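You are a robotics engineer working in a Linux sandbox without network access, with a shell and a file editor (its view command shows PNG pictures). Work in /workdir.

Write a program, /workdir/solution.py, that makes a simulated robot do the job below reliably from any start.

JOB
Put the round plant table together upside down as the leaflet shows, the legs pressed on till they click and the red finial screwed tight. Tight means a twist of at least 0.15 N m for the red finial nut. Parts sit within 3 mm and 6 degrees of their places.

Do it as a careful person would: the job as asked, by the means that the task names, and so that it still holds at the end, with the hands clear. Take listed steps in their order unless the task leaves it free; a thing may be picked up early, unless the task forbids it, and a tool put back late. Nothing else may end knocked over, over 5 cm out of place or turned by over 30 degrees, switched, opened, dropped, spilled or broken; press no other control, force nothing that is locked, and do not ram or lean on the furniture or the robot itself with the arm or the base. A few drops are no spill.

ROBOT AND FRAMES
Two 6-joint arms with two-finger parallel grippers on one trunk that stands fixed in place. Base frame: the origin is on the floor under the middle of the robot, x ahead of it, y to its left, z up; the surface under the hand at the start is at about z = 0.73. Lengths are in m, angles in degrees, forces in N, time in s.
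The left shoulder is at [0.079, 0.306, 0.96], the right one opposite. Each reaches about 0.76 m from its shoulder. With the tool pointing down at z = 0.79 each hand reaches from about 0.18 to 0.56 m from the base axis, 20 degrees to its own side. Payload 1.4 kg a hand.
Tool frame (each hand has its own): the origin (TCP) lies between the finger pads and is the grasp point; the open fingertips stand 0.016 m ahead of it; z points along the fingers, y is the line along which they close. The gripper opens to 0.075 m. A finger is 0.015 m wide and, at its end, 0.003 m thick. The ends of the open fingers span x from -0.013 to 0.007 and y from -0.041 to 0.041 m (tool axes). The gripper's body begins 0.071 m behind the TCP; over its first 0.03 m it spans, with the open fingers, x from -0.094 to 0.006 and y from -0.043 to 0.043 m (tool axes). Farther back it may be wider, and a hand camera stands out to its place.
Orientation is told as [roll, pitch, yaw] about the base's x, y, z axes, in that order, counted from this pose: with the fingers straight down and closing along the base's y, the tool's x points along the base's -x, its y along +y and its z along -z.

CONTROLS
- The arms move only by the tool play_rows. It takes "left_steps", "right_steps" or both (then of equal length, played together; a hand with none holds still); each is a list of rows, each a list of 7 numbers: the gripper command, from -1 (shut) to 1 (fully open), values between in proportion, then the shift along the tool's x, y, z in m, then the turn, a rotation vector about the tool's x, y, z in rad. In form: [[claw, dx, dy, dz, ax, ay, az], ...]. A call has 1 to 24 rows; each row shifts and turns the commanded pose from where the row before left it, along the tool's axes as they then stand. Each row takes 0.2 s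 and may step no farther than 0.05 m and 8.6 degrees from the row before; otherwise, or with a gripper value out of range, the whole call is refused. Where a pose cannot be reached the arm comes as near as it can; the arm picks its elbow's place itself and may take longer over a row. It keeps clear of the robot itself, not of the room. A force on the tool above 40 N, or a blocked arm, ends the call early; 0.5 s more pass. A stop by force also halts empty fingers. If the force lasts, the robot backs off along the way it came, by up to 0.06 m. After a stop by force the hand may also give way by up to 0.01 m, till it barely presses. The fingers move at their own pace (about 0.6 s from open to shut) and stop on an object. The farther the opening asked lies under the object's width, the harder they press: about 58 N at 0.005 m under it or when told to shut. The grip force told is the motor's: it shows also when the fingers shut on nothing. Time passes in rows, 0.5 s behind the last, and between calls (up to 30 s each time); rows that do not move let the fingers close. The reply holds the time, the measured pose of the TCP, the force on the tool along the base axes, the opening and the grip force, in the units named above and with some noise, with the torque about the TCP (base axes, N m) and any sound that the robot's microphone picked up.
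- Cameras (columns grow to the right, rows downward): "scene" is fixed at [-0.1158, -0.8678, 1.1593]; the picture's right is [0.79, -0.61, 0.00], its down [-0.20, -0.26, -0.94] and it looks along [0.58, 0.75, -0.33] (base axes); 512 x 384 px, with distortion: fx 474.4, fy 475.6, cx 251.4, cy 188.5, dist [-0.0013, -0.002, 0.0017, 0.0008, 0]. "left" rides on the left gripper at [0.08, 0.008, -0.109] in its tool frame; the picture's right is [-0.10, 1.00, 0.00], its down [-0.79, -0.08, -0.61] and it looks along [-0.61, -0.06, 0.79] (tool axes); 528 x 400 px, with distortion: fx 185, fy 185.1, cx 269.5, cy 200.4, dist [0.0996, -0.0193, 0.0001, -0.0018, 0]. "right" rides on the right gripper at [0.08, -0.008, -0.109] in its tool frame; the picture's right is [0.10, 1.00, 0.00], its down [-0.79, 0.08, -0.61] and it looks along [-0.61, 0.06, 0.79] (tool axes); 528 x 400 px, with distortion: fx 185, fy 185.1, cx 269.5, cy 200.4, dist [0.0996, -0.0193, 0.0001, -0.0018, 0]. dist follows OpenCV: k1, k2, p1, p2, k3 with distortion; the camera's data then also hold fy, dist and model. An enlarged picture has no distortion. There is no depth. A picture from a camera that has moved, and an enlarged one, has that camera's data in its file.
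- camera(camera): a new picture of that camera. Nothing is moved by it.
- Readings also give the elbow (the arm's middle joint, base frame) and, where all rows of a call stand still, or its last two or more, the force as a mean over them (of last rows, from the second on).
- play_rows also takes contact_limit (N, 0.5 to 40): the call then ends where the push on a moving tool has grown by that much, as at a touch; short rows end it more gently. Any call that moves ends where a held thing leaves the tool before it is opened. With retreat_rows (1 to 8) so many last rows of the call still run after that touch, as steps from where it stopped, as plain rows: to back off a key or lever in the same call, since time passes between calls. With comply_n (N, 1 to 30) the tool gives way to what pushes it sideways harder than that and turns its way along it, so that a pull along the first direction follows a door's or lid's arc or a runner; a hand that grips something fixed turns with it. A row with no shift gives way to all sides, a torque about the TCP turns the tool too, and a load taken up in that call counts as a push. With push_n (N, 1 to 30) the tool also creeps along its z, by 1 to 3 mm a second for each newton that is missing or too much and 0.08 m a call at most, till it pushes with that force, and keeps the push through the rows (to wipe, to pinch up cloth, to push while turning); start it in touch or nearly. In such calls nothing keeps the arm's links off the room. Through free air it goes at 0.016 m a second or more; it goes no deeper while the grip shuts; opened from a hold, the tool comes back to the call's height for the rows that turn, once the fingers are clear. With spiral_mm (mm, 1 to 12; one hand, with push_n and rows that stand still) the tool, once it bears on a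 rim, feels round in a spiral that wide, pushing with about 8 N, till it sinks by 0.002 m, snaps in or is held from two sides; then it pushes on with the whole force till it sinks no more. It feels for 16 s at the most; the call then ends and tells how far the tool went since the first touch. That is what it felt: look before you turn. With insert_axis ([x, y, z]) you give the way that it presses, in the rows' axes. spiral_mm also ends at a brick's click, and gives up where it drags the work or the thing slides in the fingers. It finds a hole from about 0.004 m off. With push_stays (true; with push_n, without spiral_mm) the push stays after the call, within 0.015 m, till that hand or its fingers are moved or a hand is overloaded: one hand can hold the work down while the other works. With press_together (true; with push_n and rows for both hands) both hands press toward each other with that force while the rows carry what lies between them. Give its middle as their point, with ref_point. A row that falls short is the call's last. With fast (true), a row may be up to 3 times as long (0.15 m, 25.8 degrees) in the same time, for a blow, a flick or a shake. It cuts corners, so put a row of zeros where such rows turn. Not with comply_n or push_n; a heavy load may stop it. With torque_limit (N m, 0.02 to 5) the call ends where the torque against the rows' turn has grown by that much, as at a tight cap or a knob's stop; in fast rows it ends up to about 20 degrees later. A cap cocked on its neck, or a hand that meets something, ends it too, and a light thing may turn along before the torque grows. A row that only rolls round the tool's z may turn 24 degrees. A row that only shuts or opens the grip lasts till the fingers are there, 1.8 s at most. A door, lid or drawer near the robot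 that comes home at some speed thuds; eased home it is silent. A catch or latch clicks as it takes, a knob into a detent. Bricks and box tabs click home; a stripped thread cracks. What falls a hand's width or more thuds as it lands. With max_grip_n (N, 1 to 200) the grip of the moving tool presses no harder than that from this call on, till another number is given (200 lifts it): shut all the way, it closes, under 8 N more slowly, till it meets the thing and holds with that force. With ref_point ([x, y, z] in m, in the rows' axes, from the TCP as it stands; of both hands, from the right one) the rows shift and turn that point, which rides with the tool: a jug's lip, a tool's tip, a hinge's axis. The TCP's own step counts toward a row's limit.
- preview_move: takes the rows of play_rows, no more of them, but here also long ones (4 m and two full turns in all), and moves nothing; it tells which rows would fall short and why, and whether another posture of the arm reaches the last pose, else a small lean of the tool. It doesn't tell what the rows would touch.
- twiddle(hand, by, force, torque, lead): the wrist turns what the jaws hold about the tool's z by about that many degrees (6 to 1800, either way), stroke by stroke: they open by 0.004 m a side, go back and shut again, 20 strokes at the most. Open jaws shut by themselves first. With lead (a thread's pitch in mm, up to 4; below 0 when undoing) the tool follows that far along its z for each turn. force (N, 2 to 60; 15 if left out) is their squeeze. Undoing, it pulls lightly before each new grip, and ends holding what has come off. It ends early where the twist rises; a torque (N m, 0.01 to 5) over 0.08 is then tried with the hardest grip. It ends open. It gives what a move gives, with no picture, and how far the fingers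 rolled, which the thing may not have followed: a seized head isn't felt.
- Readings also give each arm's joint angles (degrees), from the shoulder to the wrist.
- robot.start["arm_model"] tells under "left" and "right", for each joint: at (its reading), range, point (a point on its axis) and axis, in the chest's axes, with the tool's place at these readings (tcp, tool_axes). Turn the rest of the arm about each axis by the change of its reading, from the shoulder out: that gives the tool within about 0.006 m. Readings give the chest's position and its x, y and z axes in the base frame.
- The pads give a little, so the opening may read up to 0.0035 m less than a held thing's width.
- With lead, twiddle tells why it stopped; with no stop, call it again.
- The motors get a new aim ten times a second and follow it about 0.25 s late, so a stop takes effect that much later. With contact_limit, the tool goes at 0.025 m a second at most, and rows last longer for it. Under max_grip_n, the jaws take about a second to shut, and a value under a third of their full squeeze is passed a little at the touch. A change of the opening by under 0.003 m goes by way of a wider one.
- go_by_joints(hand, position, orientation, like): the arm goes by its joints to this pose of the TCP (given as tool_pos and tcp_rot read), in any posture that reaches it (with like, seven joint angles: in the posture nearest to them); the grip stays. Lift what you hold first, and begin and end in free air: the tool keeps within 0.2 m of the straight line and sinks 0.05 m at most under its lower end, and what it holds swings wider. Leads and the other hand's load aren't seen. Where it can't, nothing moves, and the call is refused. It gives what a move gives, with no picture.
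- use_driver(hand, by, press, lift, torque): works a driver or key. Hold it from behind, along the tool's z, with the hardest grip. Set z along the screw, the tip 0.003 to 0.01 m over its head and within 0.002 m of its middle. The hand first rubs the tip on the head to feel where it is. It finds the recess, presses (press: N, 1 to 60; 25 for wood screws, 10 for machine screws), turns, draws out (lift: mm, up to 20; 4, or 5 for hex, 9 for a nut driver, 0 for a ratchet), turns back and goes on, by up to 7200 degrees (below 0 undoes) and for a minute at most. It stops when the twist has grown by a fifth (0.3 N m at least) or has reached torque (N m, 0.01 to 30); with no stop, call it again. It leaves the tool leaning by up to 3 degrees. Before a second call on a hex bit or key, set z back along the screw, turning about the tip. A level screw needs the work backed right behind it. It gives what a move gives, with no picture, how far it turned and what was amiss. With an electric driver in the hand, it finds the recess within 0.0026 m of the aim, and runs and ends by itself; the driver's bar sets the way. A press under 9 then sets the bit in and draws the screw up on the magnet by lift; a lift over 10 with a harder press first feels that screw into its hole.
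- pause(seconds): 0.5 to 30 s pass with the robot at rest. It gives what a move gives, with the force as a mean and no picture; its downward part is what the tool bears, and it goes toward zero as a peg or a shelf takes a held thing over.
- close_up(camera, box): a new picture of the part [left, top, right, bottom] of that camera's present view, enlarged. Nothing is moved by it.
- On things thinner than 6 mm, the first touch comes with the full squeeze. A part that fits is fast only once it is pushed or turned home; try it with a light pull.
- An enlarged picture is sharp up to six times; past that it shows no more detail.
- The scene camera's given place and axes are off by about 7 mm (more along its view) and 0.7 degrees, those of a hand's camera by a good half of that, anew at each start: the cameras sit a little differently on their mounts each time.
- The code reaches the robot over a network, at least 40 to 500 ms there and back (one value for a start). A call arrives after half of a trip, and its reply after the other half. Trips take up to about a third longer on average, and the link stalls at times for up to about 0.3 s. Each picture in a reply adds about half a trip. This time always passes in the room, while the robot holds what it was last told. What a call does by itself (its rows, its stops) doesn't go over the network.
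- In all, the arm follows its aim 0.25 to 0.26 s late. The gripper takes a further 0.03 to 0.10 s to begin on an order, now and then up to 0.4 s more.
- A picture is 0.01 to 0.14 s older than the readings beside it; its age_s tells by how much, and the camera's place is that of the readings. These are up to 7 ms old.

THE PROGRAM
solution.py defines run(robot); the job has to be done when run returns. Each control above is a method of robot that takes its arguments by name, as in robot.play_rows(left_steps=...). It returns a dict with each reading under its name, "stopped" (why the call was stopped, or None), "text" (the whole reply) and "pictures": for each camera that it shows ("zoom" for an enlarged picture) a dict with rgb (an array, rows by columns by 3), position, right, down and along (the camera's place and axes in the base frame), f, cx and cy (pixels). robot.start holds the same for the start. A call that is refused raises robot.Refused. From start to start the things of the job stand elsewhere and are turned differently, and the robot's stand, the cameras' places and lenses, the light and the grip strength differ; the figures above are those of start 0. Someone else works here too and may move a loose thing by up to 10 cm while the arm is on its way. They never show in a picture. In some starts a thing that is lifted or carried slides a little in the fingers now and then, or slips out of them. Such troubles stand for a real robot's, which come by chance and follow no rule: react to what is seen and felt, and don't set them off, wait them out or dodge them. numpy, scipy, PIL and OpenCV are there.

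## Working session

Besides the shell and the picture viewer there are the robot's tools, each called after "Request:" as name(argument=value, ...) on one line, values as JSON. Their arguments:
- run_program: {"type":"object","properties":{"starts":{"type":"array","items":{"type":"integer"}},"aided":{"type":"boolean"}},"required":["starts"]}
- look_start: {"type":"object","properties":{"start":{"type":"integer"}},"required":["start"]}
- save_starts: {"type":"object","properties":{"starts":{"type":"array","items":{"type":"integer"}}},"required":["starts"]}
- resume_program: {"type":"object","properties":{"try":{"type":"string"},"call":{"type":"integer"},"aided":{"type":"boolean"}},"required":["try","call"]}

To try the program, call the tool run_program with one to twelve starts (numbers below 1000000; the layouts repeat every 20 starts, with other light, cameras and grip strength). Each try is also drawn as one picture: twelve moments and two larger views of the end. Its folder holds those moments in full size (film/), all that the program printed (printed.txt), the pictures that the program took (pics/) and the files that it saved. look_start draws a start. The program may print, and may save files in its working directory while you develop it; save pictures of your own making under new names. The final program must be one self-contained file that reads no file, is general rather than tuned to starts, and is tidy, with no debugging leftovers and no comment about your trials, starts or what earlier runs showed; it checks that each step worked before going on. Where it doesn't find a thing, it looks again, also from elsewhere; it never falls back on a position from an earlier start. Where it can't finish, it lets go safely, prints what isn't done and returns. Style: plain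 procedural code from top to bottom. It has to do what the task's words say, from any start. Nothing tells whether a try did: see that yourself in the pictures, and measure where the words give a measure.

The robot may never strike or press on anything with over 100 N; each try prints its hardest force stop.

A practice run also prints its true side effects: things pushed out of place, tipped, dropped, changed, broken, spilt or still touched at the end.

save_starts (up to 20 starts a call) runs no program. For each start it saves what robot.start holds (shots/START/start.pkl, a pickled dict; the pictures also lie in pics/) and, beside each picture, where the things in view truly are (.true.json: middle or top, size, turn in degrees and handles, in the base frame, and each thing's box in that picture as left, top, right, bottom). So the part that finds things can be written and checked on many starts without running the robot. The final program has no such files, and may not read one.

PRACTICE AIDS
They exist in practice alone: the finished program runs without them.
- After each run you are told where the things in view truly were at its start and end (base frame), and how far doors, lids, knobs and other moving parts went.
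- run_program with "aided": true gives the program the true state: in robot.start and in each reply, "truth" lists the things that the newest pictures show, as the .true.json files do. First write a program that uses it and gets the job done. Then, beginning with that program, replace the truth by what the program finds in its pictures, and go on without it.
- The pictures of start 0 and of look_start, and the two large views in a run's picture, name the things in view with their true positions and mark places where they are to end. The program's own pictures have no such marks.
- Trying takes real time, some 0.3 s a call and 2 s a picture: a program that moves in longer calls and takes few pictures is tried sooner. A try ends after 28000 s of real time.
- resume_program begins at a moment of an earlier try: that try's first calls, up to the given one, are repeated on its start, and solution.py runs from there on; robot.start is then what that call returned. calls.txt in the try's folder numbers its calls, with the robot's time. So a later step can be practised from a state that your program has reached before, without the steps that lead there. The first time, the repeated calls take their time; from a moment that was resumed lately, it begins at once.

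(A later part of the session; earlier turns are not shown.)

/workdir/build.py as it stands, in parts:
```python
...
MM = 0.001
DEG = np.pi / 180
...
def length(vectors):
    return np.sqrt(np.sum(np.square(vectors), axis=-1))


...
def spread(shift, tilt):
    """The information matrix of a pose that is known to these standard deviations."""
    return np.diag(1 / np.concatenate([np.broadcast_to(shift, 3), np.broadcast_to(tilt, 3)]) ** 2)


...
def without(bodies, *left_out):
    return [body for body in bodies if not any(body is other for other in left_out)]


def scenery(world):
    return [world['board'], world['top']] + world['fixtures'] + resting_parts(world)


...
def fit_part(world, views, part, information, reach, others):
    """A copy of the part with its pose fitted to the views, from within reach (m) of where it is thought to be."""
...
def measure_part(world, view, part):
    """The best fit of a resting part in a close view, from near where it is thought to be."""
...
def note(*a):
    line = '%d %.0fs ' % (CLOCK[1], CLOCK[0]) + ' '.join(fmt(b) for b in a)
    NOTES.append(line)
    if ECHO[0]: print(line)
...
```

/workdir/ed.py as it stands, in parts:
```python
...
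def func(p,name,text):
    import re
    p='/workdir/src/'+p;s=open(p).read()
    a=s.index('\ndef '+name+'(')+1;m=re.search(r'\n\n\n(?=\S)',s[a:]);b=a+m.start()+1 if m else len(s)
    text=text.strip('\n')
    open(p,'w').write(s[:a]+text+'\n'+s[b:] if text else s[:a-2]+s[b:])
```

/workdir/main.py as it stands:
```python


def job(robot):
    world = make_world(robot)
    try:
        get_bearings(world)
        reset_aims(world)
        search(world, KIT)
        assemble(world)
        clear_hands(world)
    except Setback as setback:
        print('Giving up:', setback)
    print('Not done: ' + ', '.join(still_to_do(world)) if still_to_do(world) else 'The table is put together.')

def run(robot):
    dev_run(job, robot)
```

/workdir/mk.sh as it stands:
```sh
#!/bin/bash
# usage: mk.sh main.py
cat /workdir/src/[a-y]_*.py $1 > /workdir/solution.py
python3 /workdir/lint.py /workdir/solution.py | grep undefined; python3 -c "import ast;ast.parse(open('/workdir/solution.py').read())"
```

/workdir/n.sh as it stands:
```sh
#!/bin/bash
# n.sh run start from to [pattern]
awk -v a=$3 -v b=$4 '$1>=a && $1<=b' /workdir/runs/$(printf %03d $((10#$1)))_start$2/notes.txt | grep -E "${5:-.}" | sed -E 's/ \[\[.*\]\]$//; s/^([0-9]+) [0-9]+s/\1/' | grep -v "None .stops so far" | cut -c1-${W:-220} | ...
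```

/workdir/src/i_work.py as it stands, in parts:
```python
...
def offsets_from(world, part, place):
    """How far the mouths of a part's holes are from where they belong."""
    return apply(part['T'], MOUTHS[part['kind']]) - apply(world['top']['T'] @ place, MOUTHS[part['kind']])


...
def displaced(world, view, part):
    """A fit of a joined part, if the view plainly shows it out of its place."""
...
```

View /workdir/v/m.png

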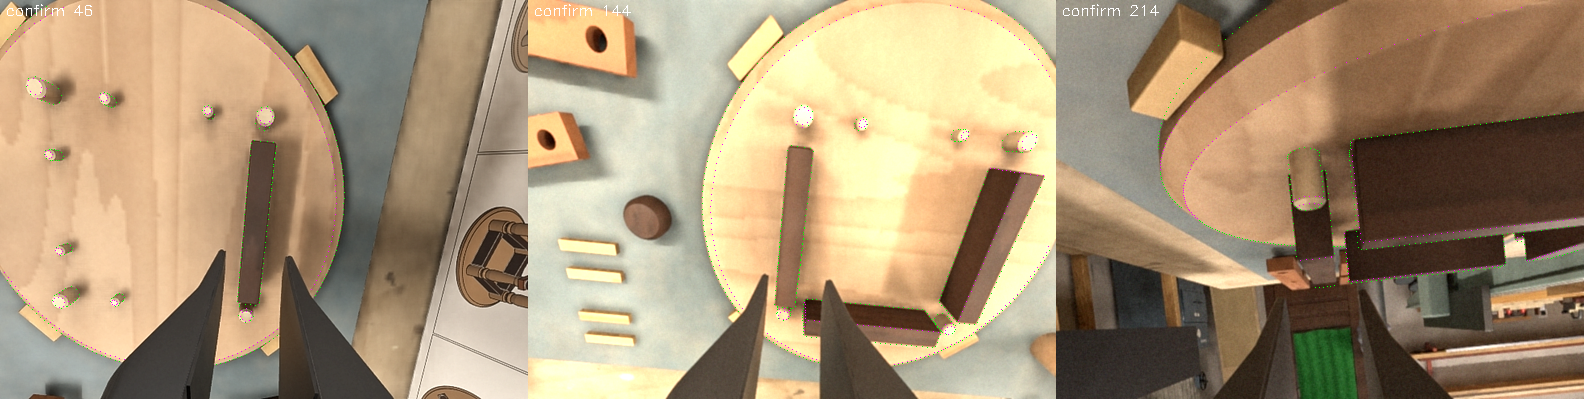

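```bash
cd /workdir && cat > /tmp/e.py <<'E'
from ed import *
func('i_work.py','displaced','''def displaced(world, view, part):
    """A fit of a joined part, if the view plainly shows it standing proud or lying elsewhere."""
    seated, fit = (fit_part(world, [view], part, spread(np.array([0.3, 0.3, play]) * MM, 0.3 * DEG), (2 + play) * MM,
                            without(scenery(world), part)) for play in (0.05, 3))
    note('confirm', part['kind'], list(offsets_from(world, fit, part['place'])), seated['share'], fit['share'], seated['seen'])  # DEV
    if seated['seen'] < 0.4:
        return None
    fit, gain = (fit, 0.03) if fit['share'] > 0.7 else (measure_part(world, view, part), 0.2)
    plain = fit['share'] > max(0.75, seated['share'] + gain)
    return fit if plain and length(offsets_from(world, fit, part['place'])).mean() > 3 * MM else None
''')
E
PYTHONPATH=/workdir python3 /tmp/e.py; export OMP_NUM_THREADS=1; (python3 t58.py 0 > /tmp/a & python3 t58.py 1; wait; cat /tmp/a); cat rs.sh; ls runs/027_start133/world_*.pkl runs/027_start118/world_*.pkl | sed 's/.*start//' | tr '\n' ' '
```

```text
{'rail': 80, 'lower': 19, 'upper': 19, 'nut': 19, 'foot': 72} {'rail': 78, 'lower': 19, 'upper': 19, 'nut': 19, 'foot': 68}
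{'rail': 80, 'lower': 18, 'upper': 17, 'nut': 15, 'foot': 59} {'rail': 76, 'lower': 18, 'upper': 14, 'nut': 15, 'foot': 56}
#!/bin/bash
# rs.sh folder call [number of steps to do]
echo $1 $2 > /workdir/resume.txt
sed "s/^    assemble(world)/    n = len(still_to_do(world)) - ${3:-99}; full = still_to_do; globals()['still_to_do'] = lambda w: full(w)[:len(full(w)) - n] if n > 0 else full(w)\n    assemble(world)/" m11.py > /tmp/m.py; ./mk.sh /tmp/m.py
118/world_144.pkl 118/world_169.pkl 118/world_218.pkl 118/world_248.pkl 118/world_27.pkl 118/world_272.pkl 118/world_304.pkl 118/world_329.pkl 118/world_344.pkl 118/world_354.pkl 118/world_358.pkl 118/world_385.pkl 118/world_397.pkl 118/world_404.pkl 118/world_63.pkl 118/world_75.pkl 118/world_91.pkl 133/world_115.pkl 133/world_144.pkl 133/world_182.pkl 133/world_195.pkl 133/world_231.pkl 133/world_260.pkl 133/world_284.pkl 133/world_306.pkl 133/world_31.pkl 133/world_319.pkl 133/world_337.pkl 133/world_368.pkl 133/world_382.pkl 133/world_428.pkl 133/world_45.pkl 133/world_540.pkl 133/world_543.pkl 133/world_546.pkl 133/world_556.pkl 133/world_93.pkl 
```

```bash
cd /workdir && cat m11.py; ./rs.sh 027_start133 382 1
```

```text
def job(robot):
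    import glob
    f, call = open('/workdir/resume.txt').read().split()
    world = restore(robot, '/workdir/runs/%s/world_%s.pkl' % (f, call))
    if 'left_tcp_rot' in robot.start: take_reply(world, robot.start)
    for part in world['parts']:
        if part['kind'] == 'leg' and 'place' in part: part['clicked'] = True
    assemble(world)
    print('not done', still_to_do(world))

def run(robot):
    dev_run(job, robot)
```

Request:
resume_program(try="027_start133", call=382, aided=true)

```text
start 133: the program ran to its end; ended at 617 s after 55 calls; force stops 0; side effects: none; picture: runs/028_start133/film.png
truly, at the start (base frame, m): walnut apron rail middle [0.58, -0.214, 0.745], turned 81.0 degrees; walnut bun foot middle [0.548, 0.161, 0.749], turned -36.0 degrees; walnut apron rail middle [0.588, -0.427, 0.75], turned -19.0 degrees; walnut bun foot middle [0.572, 0.106, 0.74], turned 104.0 degrees; walnut apron rail middle [0.45, -0.295, 0.754], turned -90.0 degrees; walnut bun foot middle [0.275, 0.131, 0.749], turned 93.0 degrees; walnut apron rail middle [0.214, -0.343, 0.75], turned 27.0 degrees; walnut bun foot middle [0.412, -0.247, 0.749], turned -180.0 degrees; stretcher with the stud middle [0.39, -0.377, 0.753], turned -77.0 degrees; stretcher with the middle hole middle [0.315, -0.341, 0.753], turned -95.0 degrees; turned table leg middle [0.49, 0.265, 0.817], turned -90.0 degrees; turned table leg middle [0.49, 0.203, 0.817], turned -90.0 degrees; turned table leg middle [0.49, 0.141, 0.817], turned -90.0 degrees; turned table leg middle [0.49, 0.079, 0.817], turned -90.0 degrees; red finial nut middle [0.543, 0.221, 0.748], turned -124.0 degrees; round plant table top middle [0.405, -0.09, 0.755], turned -90.0 degrees
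truly, at the end (base frame, m): walnut apron rail middle [0.405, -0.149, 0.77], turned 180.0 degrees; walnut apron rail middle [0.344, -0.09, 0.77], turned 90.0 degrees; walnut bun foot middle [0.572, 0.106, 0.74], turned 104.0 degrees; walnut apron rail middle [0.405, -0.03, 0.77], turned -180.0 degrees; walnut bun foot middle [0.275, 0.131, 0.749], turned 93.0 degrees; walnut apron rail middle [0.464, -0.09, 0.77], turned -90.0 degrees; walnut bun foot middle [0.425, -0.22, 0.749], turned -161.0 degrees; stretcher with the stud middle [0.405, -0.09, 0.9], turned 45.0 degrees; stretcher with the middle hole middle [0.405, -0.09, 0.896], turned 135.0 degrees; turned table leg middle [0.345, -0.15, 0.833], turned -93.0 degrees; turned table leg middle [0.465, -0.149, 0.833], turned -90.0 degrees; turned table leg middle [0.464, -0.029, 0.833], turned 165.0 degrees; turned table leg middle [0.344, -0.03, 0.833], turned -90.0 degrees; round plant table top middle [0.404, -0.089, 0.755], turned -90.0 degrees; plant table parts board middle [0.405, -0.09, 0.74], turned -90.0 degrees; plant table leaflet middle [0.728, -0.097, 0.863], turned -89.0 degrees
not done []
calls 55 pics 16 real 121 cpu 16 MB 214
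```

```bash
cd /workdir && H=100 W=150 ./n.sh 028 133 0 9999 'SETBACK|=====|find|forget|search|examine|plan|closed|grip|final|confirm|TEXT'; ./rs.sh 027_start118 344 1
```

```text
3 find upper <457.3 -310.6 743.7 yaw 89.7 tilt 26.4> True 0.859 161 0.851 0 1 3.07
4 examine upper <457.3 -310.6 743.7 yaw 89.7 tilt 26.4> -> upper <451.4 -310.6 754.5 yaw 89.9 tilt 150.6> True 0.916 164 0.939 0 0.984 3 [1.5 1.5 1.5 
4 search []
4 ===== upper <451.4 -310.6 754.5 yaw 89.9 tilt 150.6>
4 plan upper 8.11 41
8 examine upper <451.4 -310.6 754.5 yaw 89.9 tilt 150.6> -> upper <451.5 -310.7 754.7 yaw 89.9 tilt 149.2> True 0.914 188 0.942 0 1 3 [1.92 1.49]
11 closed 24.8 51.9 [-0.4 0.1 1.3|-0.07 0.20 0.02]
13 grip [0.5 -1.7 0.4|-15.68 -0.03 -9.18] 0.887 [1.19] 161 24.8
13 grip purchase 49.5 False
13 plan upper 4.08 6
17 grip [-0.0 -0.2 -0.2|-0.13 -0.40 0.10] 0.766 [1.09 1.09 0.636 1.05 0.434 1.1] 138 24.8
24 plan upper 2.61 4
29 examine upper <455.4 246.7 837.9 yaw 51.7 tilt 89.8> -> upper <455.7 244.5 837.1 yaw 112.0 tilt 89.7> True 0.906 254 0.963 0 1 3 [1.99 1.03]
32 closed 23.3 52.3 [-1.1 0.3 1.2|-0.32 0.19 0.25]
34 grip [-0.6 -0.2 -0.5|-0.08 -0.34 1.10] 0.892 [1.35] 229 23.3
34 grip purchase 122 False
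34 plan upper 1.21 1
40 grip [-1.9 0.0 1.5|0.27 0.60 -1.19] 0.814 [1.24 1.25 0.71 -0.215 0.327 0.0674] 232 22.9
51 grip [-0.2 0.1 -0.1|0.11 -0.23 -0.09] 0.853 [1.05 1.04 1.04 0.615 0.618 0.187] 190 22.9
51 final upper [(1.3 -1.0 -0.3) (1.4 -0.9 -0.4)]
55 confirm lower [(0.2 -0.3 -0.2) (0.4 -0.5 -0.3)] 0.845 0.858 0.844
55 confirm upper [(0.3 -0.2 0.1) (0.6 0.1 0.4)] 0.873 0.874 0.908
```

Request:
resume_program(try="027_start118", call=344, aided=true)

```text
start 118: the program ran to its end; ended at 543 s after 61 calls; force stops 0; side effects: none; picture: runs/029_start118/film.png
truly, at the start (base frame, m): walnut apron rail middle [0.574, -0.234, 0.75], turned 121.0 degrees; walnut bun foot middle [0.315, 0.303, 0.749], turned -40.0 degrees; walnut apron rail middle [0.42, -0.463, 0.754], turned 90.0 degrees; walnut bun foot middle [0.58, 0.099, 0.74], turned -23.0 degrees; walnut apron rail middle [0.431, -0.346, 0.754], turned 110.0 degrees; walnut bun foot middle [0.332, 0.232, 0.749], turned -105.0 degrees; walnut apron rail middle [0.487, -0.364, 0.754], turned 83.0 degrees; walnut bun foot middle [0.582, -0.069, 0.74], turned 32.0 degrees; stretcher with the stud middle [0.548, -0.436, 0.748], turned -77.0 degrees; stretcher with the middle hole middle [0.305, -0.355, 0.753], turned -90.0 degrees; turned table leg middle [0.49, 0.265, 0.817], turned -90.0 degrees; turned table leg middle [0.49, 0.203, 0.817], turned -90.0 degrees; turned table leg middle [0.49, 0.141, 0.817], turned -90.0 degrees; turned table leg middle [0.49, 0.079, 0.817], turned -90.0 degrees; red finial nut middle [0.443, 0.089, 0.748], turned -161.0 degrees; round plant table top middle [0.405, -0.09, 0.755], turned -90.0 degrees
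truly, at the end (base frame, m): walnut apron rail middle [0.344, -0.092, 0.77], turned 90.0 degrees; walnut bun foot middle [0.315, 0.303, 0.749], turned -40.0 degrees; walnut apron rail middle [0.403, -0.031, 0.77], turned -180.0 degrees; walnut bun foot middle [0.58, 0.099, 0.74], turned -23.0 degrees; walnut apron rail middle [0.463, -0.091, 0.77], turned -89.0 degrees; walnut bun foot middle [0.332, 0.232, 0.749], turned -105.0 degrees; walnut apron rail middle [0.405, -0.151, 0.77], turned 0.0 degrees; walnut bun foot middle [0.582, -0.069, 0.74], turned 32.0 degrees; stretcher with the stud middle [0.403, -0.091, 0.9], turned 46.0 degrees; stretcher with the middle hole middle [0.305, -0.355, 0.753], turned -90.0 degrees; turned table leg middle [0.464, -0.15, 0.833], turned -74.0 degrees; turned table leg middle [0.344, -0.152, 0.833], turned -89.0 degrees; turned table leg middle [0.463, -0.03, 0.833], turned -61.0 degrees; turned table leg middle [0.343, -0.032, 0.833], turned -89.0 degrees; red finial nut middle [0.443, 0.089, 0.748], turned -161.0 degrees; round plant table top middle [0.404, -0.091, 0.755], turned -89.0 degrees
not done []
calls 61 pics 21 real 189 cpu 33 MB 193
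```

```bash
cd /workdir && cat final.py lint.py; python3 final.py /tmp/final.py; wc -l /tmp/final.py; sed -n 1,235p /tmp/final.py; tail -22 /tmp/final.py; python3 lint.py /tmp/final.py
```

```text
"""Builds the tidy solution.py from src/ (no dev lines)."""
import glob, re, subprocess, sys
out = []
for f in sorted(glob.glob('/workdir/src/[a-x]_*.py')):
    dedent = False
    for line in open(f).read().split('\n')[:-1]:
        if line.rstrip().endswith('# DEV'):
            dedent = line.strip().startswith('if hasattr')
            continue
        out.append(line[4:] if dedent else line)
        dedent = False
job = open('/workdir/main.py').read().split('\ndef run(')[0].replace('def job(', 'def run(')
text = '\n'.join(out) + '\n' + job.rstrip('\n') + '\n'
path = sys.argv[1] if len(sys.argv) > 1 else '/workdir/solution.py'
open(path, 'w').write(text)
subprocess.run(['python3', '/workdir/lint.py', path, '-'])
lines = text.split('\n')
print(len(lines), 'lines; over 120:', sum(len(l) > 120 for l in lines), 'max', max(map(len, lines)))
for w in ('note(', 'keep(', 'DEV', 'pickle', 'truth', 'open('):
    print(w, len(re.findall(r'\b' + re.escape(w), text)), end='; ')
import ast, builtins, symtable, sys
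src = open(sys.argv[1]).read()
top = symtable.symtable(src, 'x', 'exec')
defined = {s.get_name() for s in top.get_symbols() if s.is_assigned() or s.is_imported() or s.is_namespace()}
used = set()
def walk(t):
    for s in t.get_symbols():
        if s.is_referenced() and (s.is_global() or t is top):
            used.add(s.get_name())
            if s.get_name() not in defined and not hasattr(builtins, s.get_name()):
                print('undefined', s.get_name(), 'in', t.get_name())
    for c in t.get_children(): walk(c)
walk(top)
print('unused globals:', sorted(defined - used - {'run'}))
tree = ast.parse(src)
names = [n.name for n in tree.body if isinstance(n, ast.FunctionDef)]
print('duplicates:', {n for n in names if names.count(n) > 1})
for fn in tree.body:
    if isinstance(fn, ast.FunctionDef):
        st = {n.id for n in ast.walk(fn) if isinstance(n, ast.Name) and isinstance(n.ctx, ast.Store)} | {a.arg for a in fn.args.args}
        ld = {n.id for n in ast.walk(fn) if isinstance(n, ast.Name) and isinstance(n.ctx, ast.Load)}
        if st - ld - {'_'}: print('unused locals', fn.name, st - ld - {'_'})
        if len(sys.argv) > 2 and st & set(names): print('shadows', fn.name, st & set(names))
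unused globals: ['TENON_SPAN', 'finger']
duplicates: set()
shadows edge_candidates {'reach'}
shadows match_edges {'reach'}
shadows fit_pose {'reach'}
shadows distances {'reach'}
shadows search_steps {'reach'}
shadows fit_camera {'reach'}
shadows locate_hand {'reach'}
shadows fit_part {'reach'}
shadows vantage {'ease'}
shadows displaced {'play'}
2330 lines; over 120: 44 max 140
note( 0; keep( 0; DEV 0; pickle 0; truth 0; open( 0; 2329 /tmp/final.py
"""Puts the round plant table together upside down, in the order of its leaflet.

Every part, the parts board and the hands have a solid model. Poses are found by fitting the edges of these models
to the pictures. The parts board is the reference: each picture of a hand camera tells where that hand truly is, and
this feeds a running calibration of the arm.
"""
import itertools
from contextlib import suppress

import cv2
import numpy as np
from scipy.optimize import linprog
from scipy.sparse.csgraph import dijkstra
from scipy.spatial import ConvexHull

MM = 0.001
DEG = np.pi / 180
X, Y, Z = np.eye(3)
HANDS = ('left', 'right')


class Setback(Exception):
    """A step did not work out; the job goes on from what is seen then."""


class Stop(Setback):
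    """The robot ended a move early."""


# ---------------------------------------------------------------------------------------------------------- poses

def turn(vector):
    """The rotation matrix of a rotation vector."""
    return cv2.Rodrigues(np.array(vector, float))[0]


def turn_vector(rotation):
    return cv2.Rodrigues(np.ascontiguousarray(rotation))[0].ravel()


def pose(position=(0, 0, 0), rotation=np.eye(3)):
    T = np.eye(4)
    T[:3, :3], T[:3, 3] = rotation, position
    return T


def inverse(T):
    return np.linalg.inv(T)


def apply(T, points):
    return np.asarray(points) @ T[:3, :3].T + T[:3, 3]


def shifted(T, by):
    return pose(T[:3, 3] + by, T[:3, :3])


def nudged(T, twist):
    """T shifted by twist[:3] and turned about its own origin by twist[3:], both in the outer axes."""
    R = turn(twist[3:]) @ T[:3, :3]
    return pose(T[:3, 3] + twist[:3], 1.5 * R - 0.5 * R @ R.T @ R)


def twist_between(A, B):
    """The twist that nudges A to B."""
    return np.concatenate([B[:3, 3] - A[:3, 3], turn_vector(B[:3, :3] @ A[:3, :3].T)])


def length(vectors):
    return np.sqrt(np.sum(np.square(vectors), axis=-1))


def unit(vectors):
    return vectors / np.maximum(length(vectors), 1e-12)[..., None]


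def angle_between(a, b):
    return np.arccos(np.clip(unit(a) @ unit(b), -1, 1))


def swing(a, b):
    """The least rotation that takes direction a to direction b."""
    axis = np.cross(a, b)
    if length(axis) < 1e-9:
        axis = np.cross(a, [0.3, 0.5, 0.8])
    return turn(unit(axis) * angle_between(a, b))


# --------------------------------------------------------------------------------------------------------- solids

COLOURS = dict(bench=(205, 175, 130), felt=(125, 138, 135), beech=(200, 155, 112), pine=(205, 165, 100),
               dowel=(190, 160, 115), walnut=(72, 48, 38), cherry=(180, 105, 60), red=(145, 52, 36),
               brass=(170, 135, 60), hole=(50, 28, 16), hand=(46, 44, 42), paper=(215, 208, 200))
PAINT = {name: index for index, name in enumerate(COLOURS)}
PALETTE = np.array(list(COLOURS.values()), float)


def hull(paint, corners_mm):
    """A convex solid round the given corners."""
    corners = np.array(corners_mm, float) * MM
    planes = ConvexHull(corners).equations
    planes = planes[np.unique(planes.round(6) + 0.0, axis=0, return_index=True)[1]]
    on = np.abs(corners @ planes[:, :3].T + planes[:, 3]) < 1e-7
    edges = [corners[[i, j]] for i, j in itertools.combinations(range(len(corners)), 2) if np.sum(on[i] & on[j]) > 1]
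    middle = (corners.min(0) + corners.max(0)) / 2
    return dict(paint=PAINT[paint], planes=planes, corners=corners, edges=np.array(edges), middle=middle,
                reach=length(corners - middle).max())


def box(paint, xs, ys, zs, yaw=0.0):
    return hull(paint, np.array(list(itertools.product(xs, ys, zs))) @ turn(yaw * Z).T)


def lathe(paint, profile_mm, at_mm=(0, 0)):
    """A solid turned about an upright axis; the profile lists (radius, height) from below."""
    profile = np.array([(0, profile_mm[0][1]), *profile_mm, (0, profile_mm[-1][1])], float) * MM
    radii, heights = profile[:, 0], profile[:, 1] + 2e-6 * np.arange(len(profile))
    foot = np.array([*at_mm, 0]) * MM
    return dict(paint=PAINT[paint], radii=radii, heights=heights, slopes=np.diff(radii) / np.diff(heights), foot=foot,
                middle=foot + Z * (heights[0] + heights[-1]) / 2, reach=np.hypot(radii.max(), np.ptp(heights) / 2))


def hole(radius_mm, at_mm, height_mm):
    """The mouth of a hole, as a dark disc in a level face."""
    return lathe('hole', [(radius_mm, height_mm - 0.03), (radius_mm, height_mm + 0.03)], at_mm)


def ray_hits(solid, eye, rays):
    """Distance to a solid along each ray (inf for a miss), and the normal there."""
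    each = np.arange(len(rays))
    if 'planes' in solid:
        normals, offsets = solid['planes'][:, :3], solid['planes'][:, 3]
        rate = rays @ normals.T + 1e-13
        t = -(normals @ eye + offsets) / rate
        entry = np.where(rate < 0, t, -np.inf)
        face = entry.argmax(1)
        depth = entry[each, face]
        return np.where((depth > 0) & (depth < np.where(rate > 0, t, np.inf).min(1)), depth, np.inf), normals[face]
    lead = rays @ (solid['middle'] - eye)
    start = eye - solid['foot'] + lead[:, None] * rays
    low, high, slopes = solid['heights'][:-1], solid['heights'][1:], solid['slopes']
    radius = solid['radii'][:-1] + slopes * (start[:, 2:] - low)
    growth = slopes * rays[:, 2:]
    a = np.sum(rays[:, :2] ** 2, 1, keepdims=True) - growth ** 2 + 1e-13
    b = np.sum(start[:, :2] * rays[:, :2], 1, keepdims=True) - radius * growth
    c = np.sum(start[:, :2] ** 2, 1, keepdims=True) - radius ** 2
    square = b * b - a * c
    t = (-b - np.sqrt(np.abs(square))) / a
    z = start[:, 2:] + t * rays[:, 2:]
    t = np.where((square >= 0) & (z >= low) & (z <= high) & (t + lead[:, None] > 0), t, np.inf)
    band = t.argmin(1)
    t = t[each, band]
    outward = unit((start + np.where(np.isfinite(t), t, 0)[:, None] * rays)[:, :2])
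    return t + lead, unit(np.column_stack([outward, -slopes[band]]))


def cast(bodies, eye, rays):
    """What each ray meets first: distance, normal, paint and the body's index (-1: the bench)."""
    depth, normal = np.full(len(rays), 9.0), np.tile(Z, (len(rays), 1))
    paint, owner = np.full(len(rays), PAINT['bench']), np.full(len(rays), -1)
    for index, body in enumerate(bodies):
        R = body['T'][:3, :3]
        local_eye, local_rays = (eye - body['T'][:3, 3]) @ R, rays @ R
        for solid in body['solids']:
            to = solid['middle'] - local_eye
            tangent = to @ to - solid['reach'] ** 2
            near = np.flatnonzero(local_rays @ to > (np.sqrt(tangent) if tangent > 0 else -9))
            if len(near):
                t, n = ray_hits(solid, local_eye, local_rays[near])
                first = t < depth[near]
                near = near[first]
                depth[near], normal[near], paint[near], owner[near] = t[first], n[first] @ R.T, solid['paint'], index
    return depth, normal, paint, owner


def solid_distance(solid, points):
    """About how far points lie outside a solid; below zero inside."""
    if 'planes' in solid:
        return (points @ solid['planes'][:, :3].T + solid['planes'][:, 3]).max(-1)
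    heights, z = solid['heights'], points[..., 2]
    side = length((points - solid['foot'])[..., :2]) - np.interp(z, heights[1:-1], solid['radii'][1:-1])
    ends = np.maximum(heights[0] - z, z - heights[-1])
    return np.where((side > 0) & (ends > 0), np.hypot(side, ends), np.maximum(side, ends))


def along_lines(lines, spacing):
    """Evenly spaced points on line segments, with their directions."""
    spans = lines[:, 1] - lines[:, 0]
    counts = np.round(length(spans) / spacing + 0.2).astype(int)
    which = np.repeat(np.arange(len(lines)), counts)
    share = (np.arange(len(which)) - np.repeat(np.cumsum(counts) - counts, counts) + 0.5) / counts[which]
    return lines[which, 0] + share[:, None] * spans[which], unit(spans)[which]


def ring(radius, height, angles):
    return np.stack(np.broadcast_arrays(radius * np.cos(angles), radius * np.sin(angles), height), -1)


def solid_edges(solid, eye, spacing):
    """Points and directions on all creases of a solid and on its outline as seen from eye."""
    if 'planes' in solid:
        return along_lines(solid['edges'], spacing)
    radii, heights, eye = solid['radii'], solid['heights'], eye - solid['foot']
    cosine = (radii[:-1] + solid['slopes'] * (eye[2] - heights[:-1])) / (length(eye[:2]) + 1e-9)
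    bands = np.tile(np.flatnonzero(np.abs(cosine) < 1), 2)
    angles = np.arctan2(eye[1], eye[0]) + np.arccos(cosine[bands]) * np.repeat([1, -1], len(bands) // 2)
    found = [along_lines(np.stack([ring(radii[bands + k], heights[bands + k], angles) for k in (0, 1)], 1), spacing)]
    bends = np.abs(np.diff(np.arctan2(np.diff(heights), np.diff(radii))))
    for k in np.flatnonzero(bends > 15 * DEG) + 1:
        angles = np.linspace(0, 2 * np.pi, max(8, int(2 * np.pi * radii[k] / spacing)), endpoint=False)
        found.append((ring(radii[k], heights[k], angles), ring(1.0, 0.0, angles + np.pi / 2)))
    return np.vstack([points for points, _ in found]) + solid['foot'], np.vstack([ways for _, ways in found])


# ------------------------------------------------------------------------------------------ the kit and the hands

BENCH_Z = 0.73
BOARD_HEIGHT = 9 * MM
CORNERS = [(60, 60), (-60, 60), (-60, -60), (60, -60)]
RAIL_DOWELS = [at for a in (-28, 28) for b in (-60, 60) for at in ((a, b), (b, a))]
LEG_PEGS = [(85, y) for y in (169, 231, 293, 355)]
TENON_SPAN = 60 * np.sqrt(2)
STRETCHER_ARMS = [box('cherry', (side * 12.5, side * 99), (-12, 12), (0, 12)) for side in (-1, 1)] + [
    hole(5.2, (side * TENON_SPAN, 0), z) for side in (-1, 1) for z in (0, 12)]

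SOLIDS = dict(
    board=[box('pine', (-149.8, 149.8), (-400, 400), (0, 8)), box('felt', (-149.8, 149.8), (-400, 400), (8, 9))]
    + [box('pine', (121, 130.6), (-15.7, 15.7), (9, 17), yaw * DEG) for yaw in (45, 135, 225, 315)]
    + [box('pine', (x - 3.9, x + 3.9), (y - 19.9, y + 19.9), (9, 14))
       for x in (34.2, 56.2, 94.2, 116.2) for y in (-205, -330)]
    + [box('pine', (x - 11.8, x + 11.8), (y - 4.8, y + 4.8), (9, 16.8)) for x in (-100, -35) for y in (-210, -320)]
    + [lathe('dowel', [(4.4, 9), (4.4, 21)], at) for at in LEG_PEGS],
    top=[lathe('beech', [(113, 0), (120, 3), (120, 10), (113, 16)])]
    + [lathe('dowel', [(4.9, 16), (4.9, 30.3), (3.6, 32)], at) for at in CORNERS]


def clear_hands(world):
    """Puts down what is still held and takes both arms away from the work."""
    with suppress(Setback):
        empty_hands(world)
    for arm in world['arms'].values():
        with suppress(Setback):
            park(world, arm)


def run(robot):
    world = make_world(robot)
    try:
        get_bearings(world)
        reset_aims(world)
        search(world, KIT)
        assemble(world)
        clear_hands(world)
    except Setback as setback:
        print('Giving up:', setback)
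    print('Not done: ' + ', '.join(still_to_do(world)) if still_to_do(world) else 'The table is put together.')
unused globals: ['TENON_SPAN', 'finger']
duplicates: set()
```

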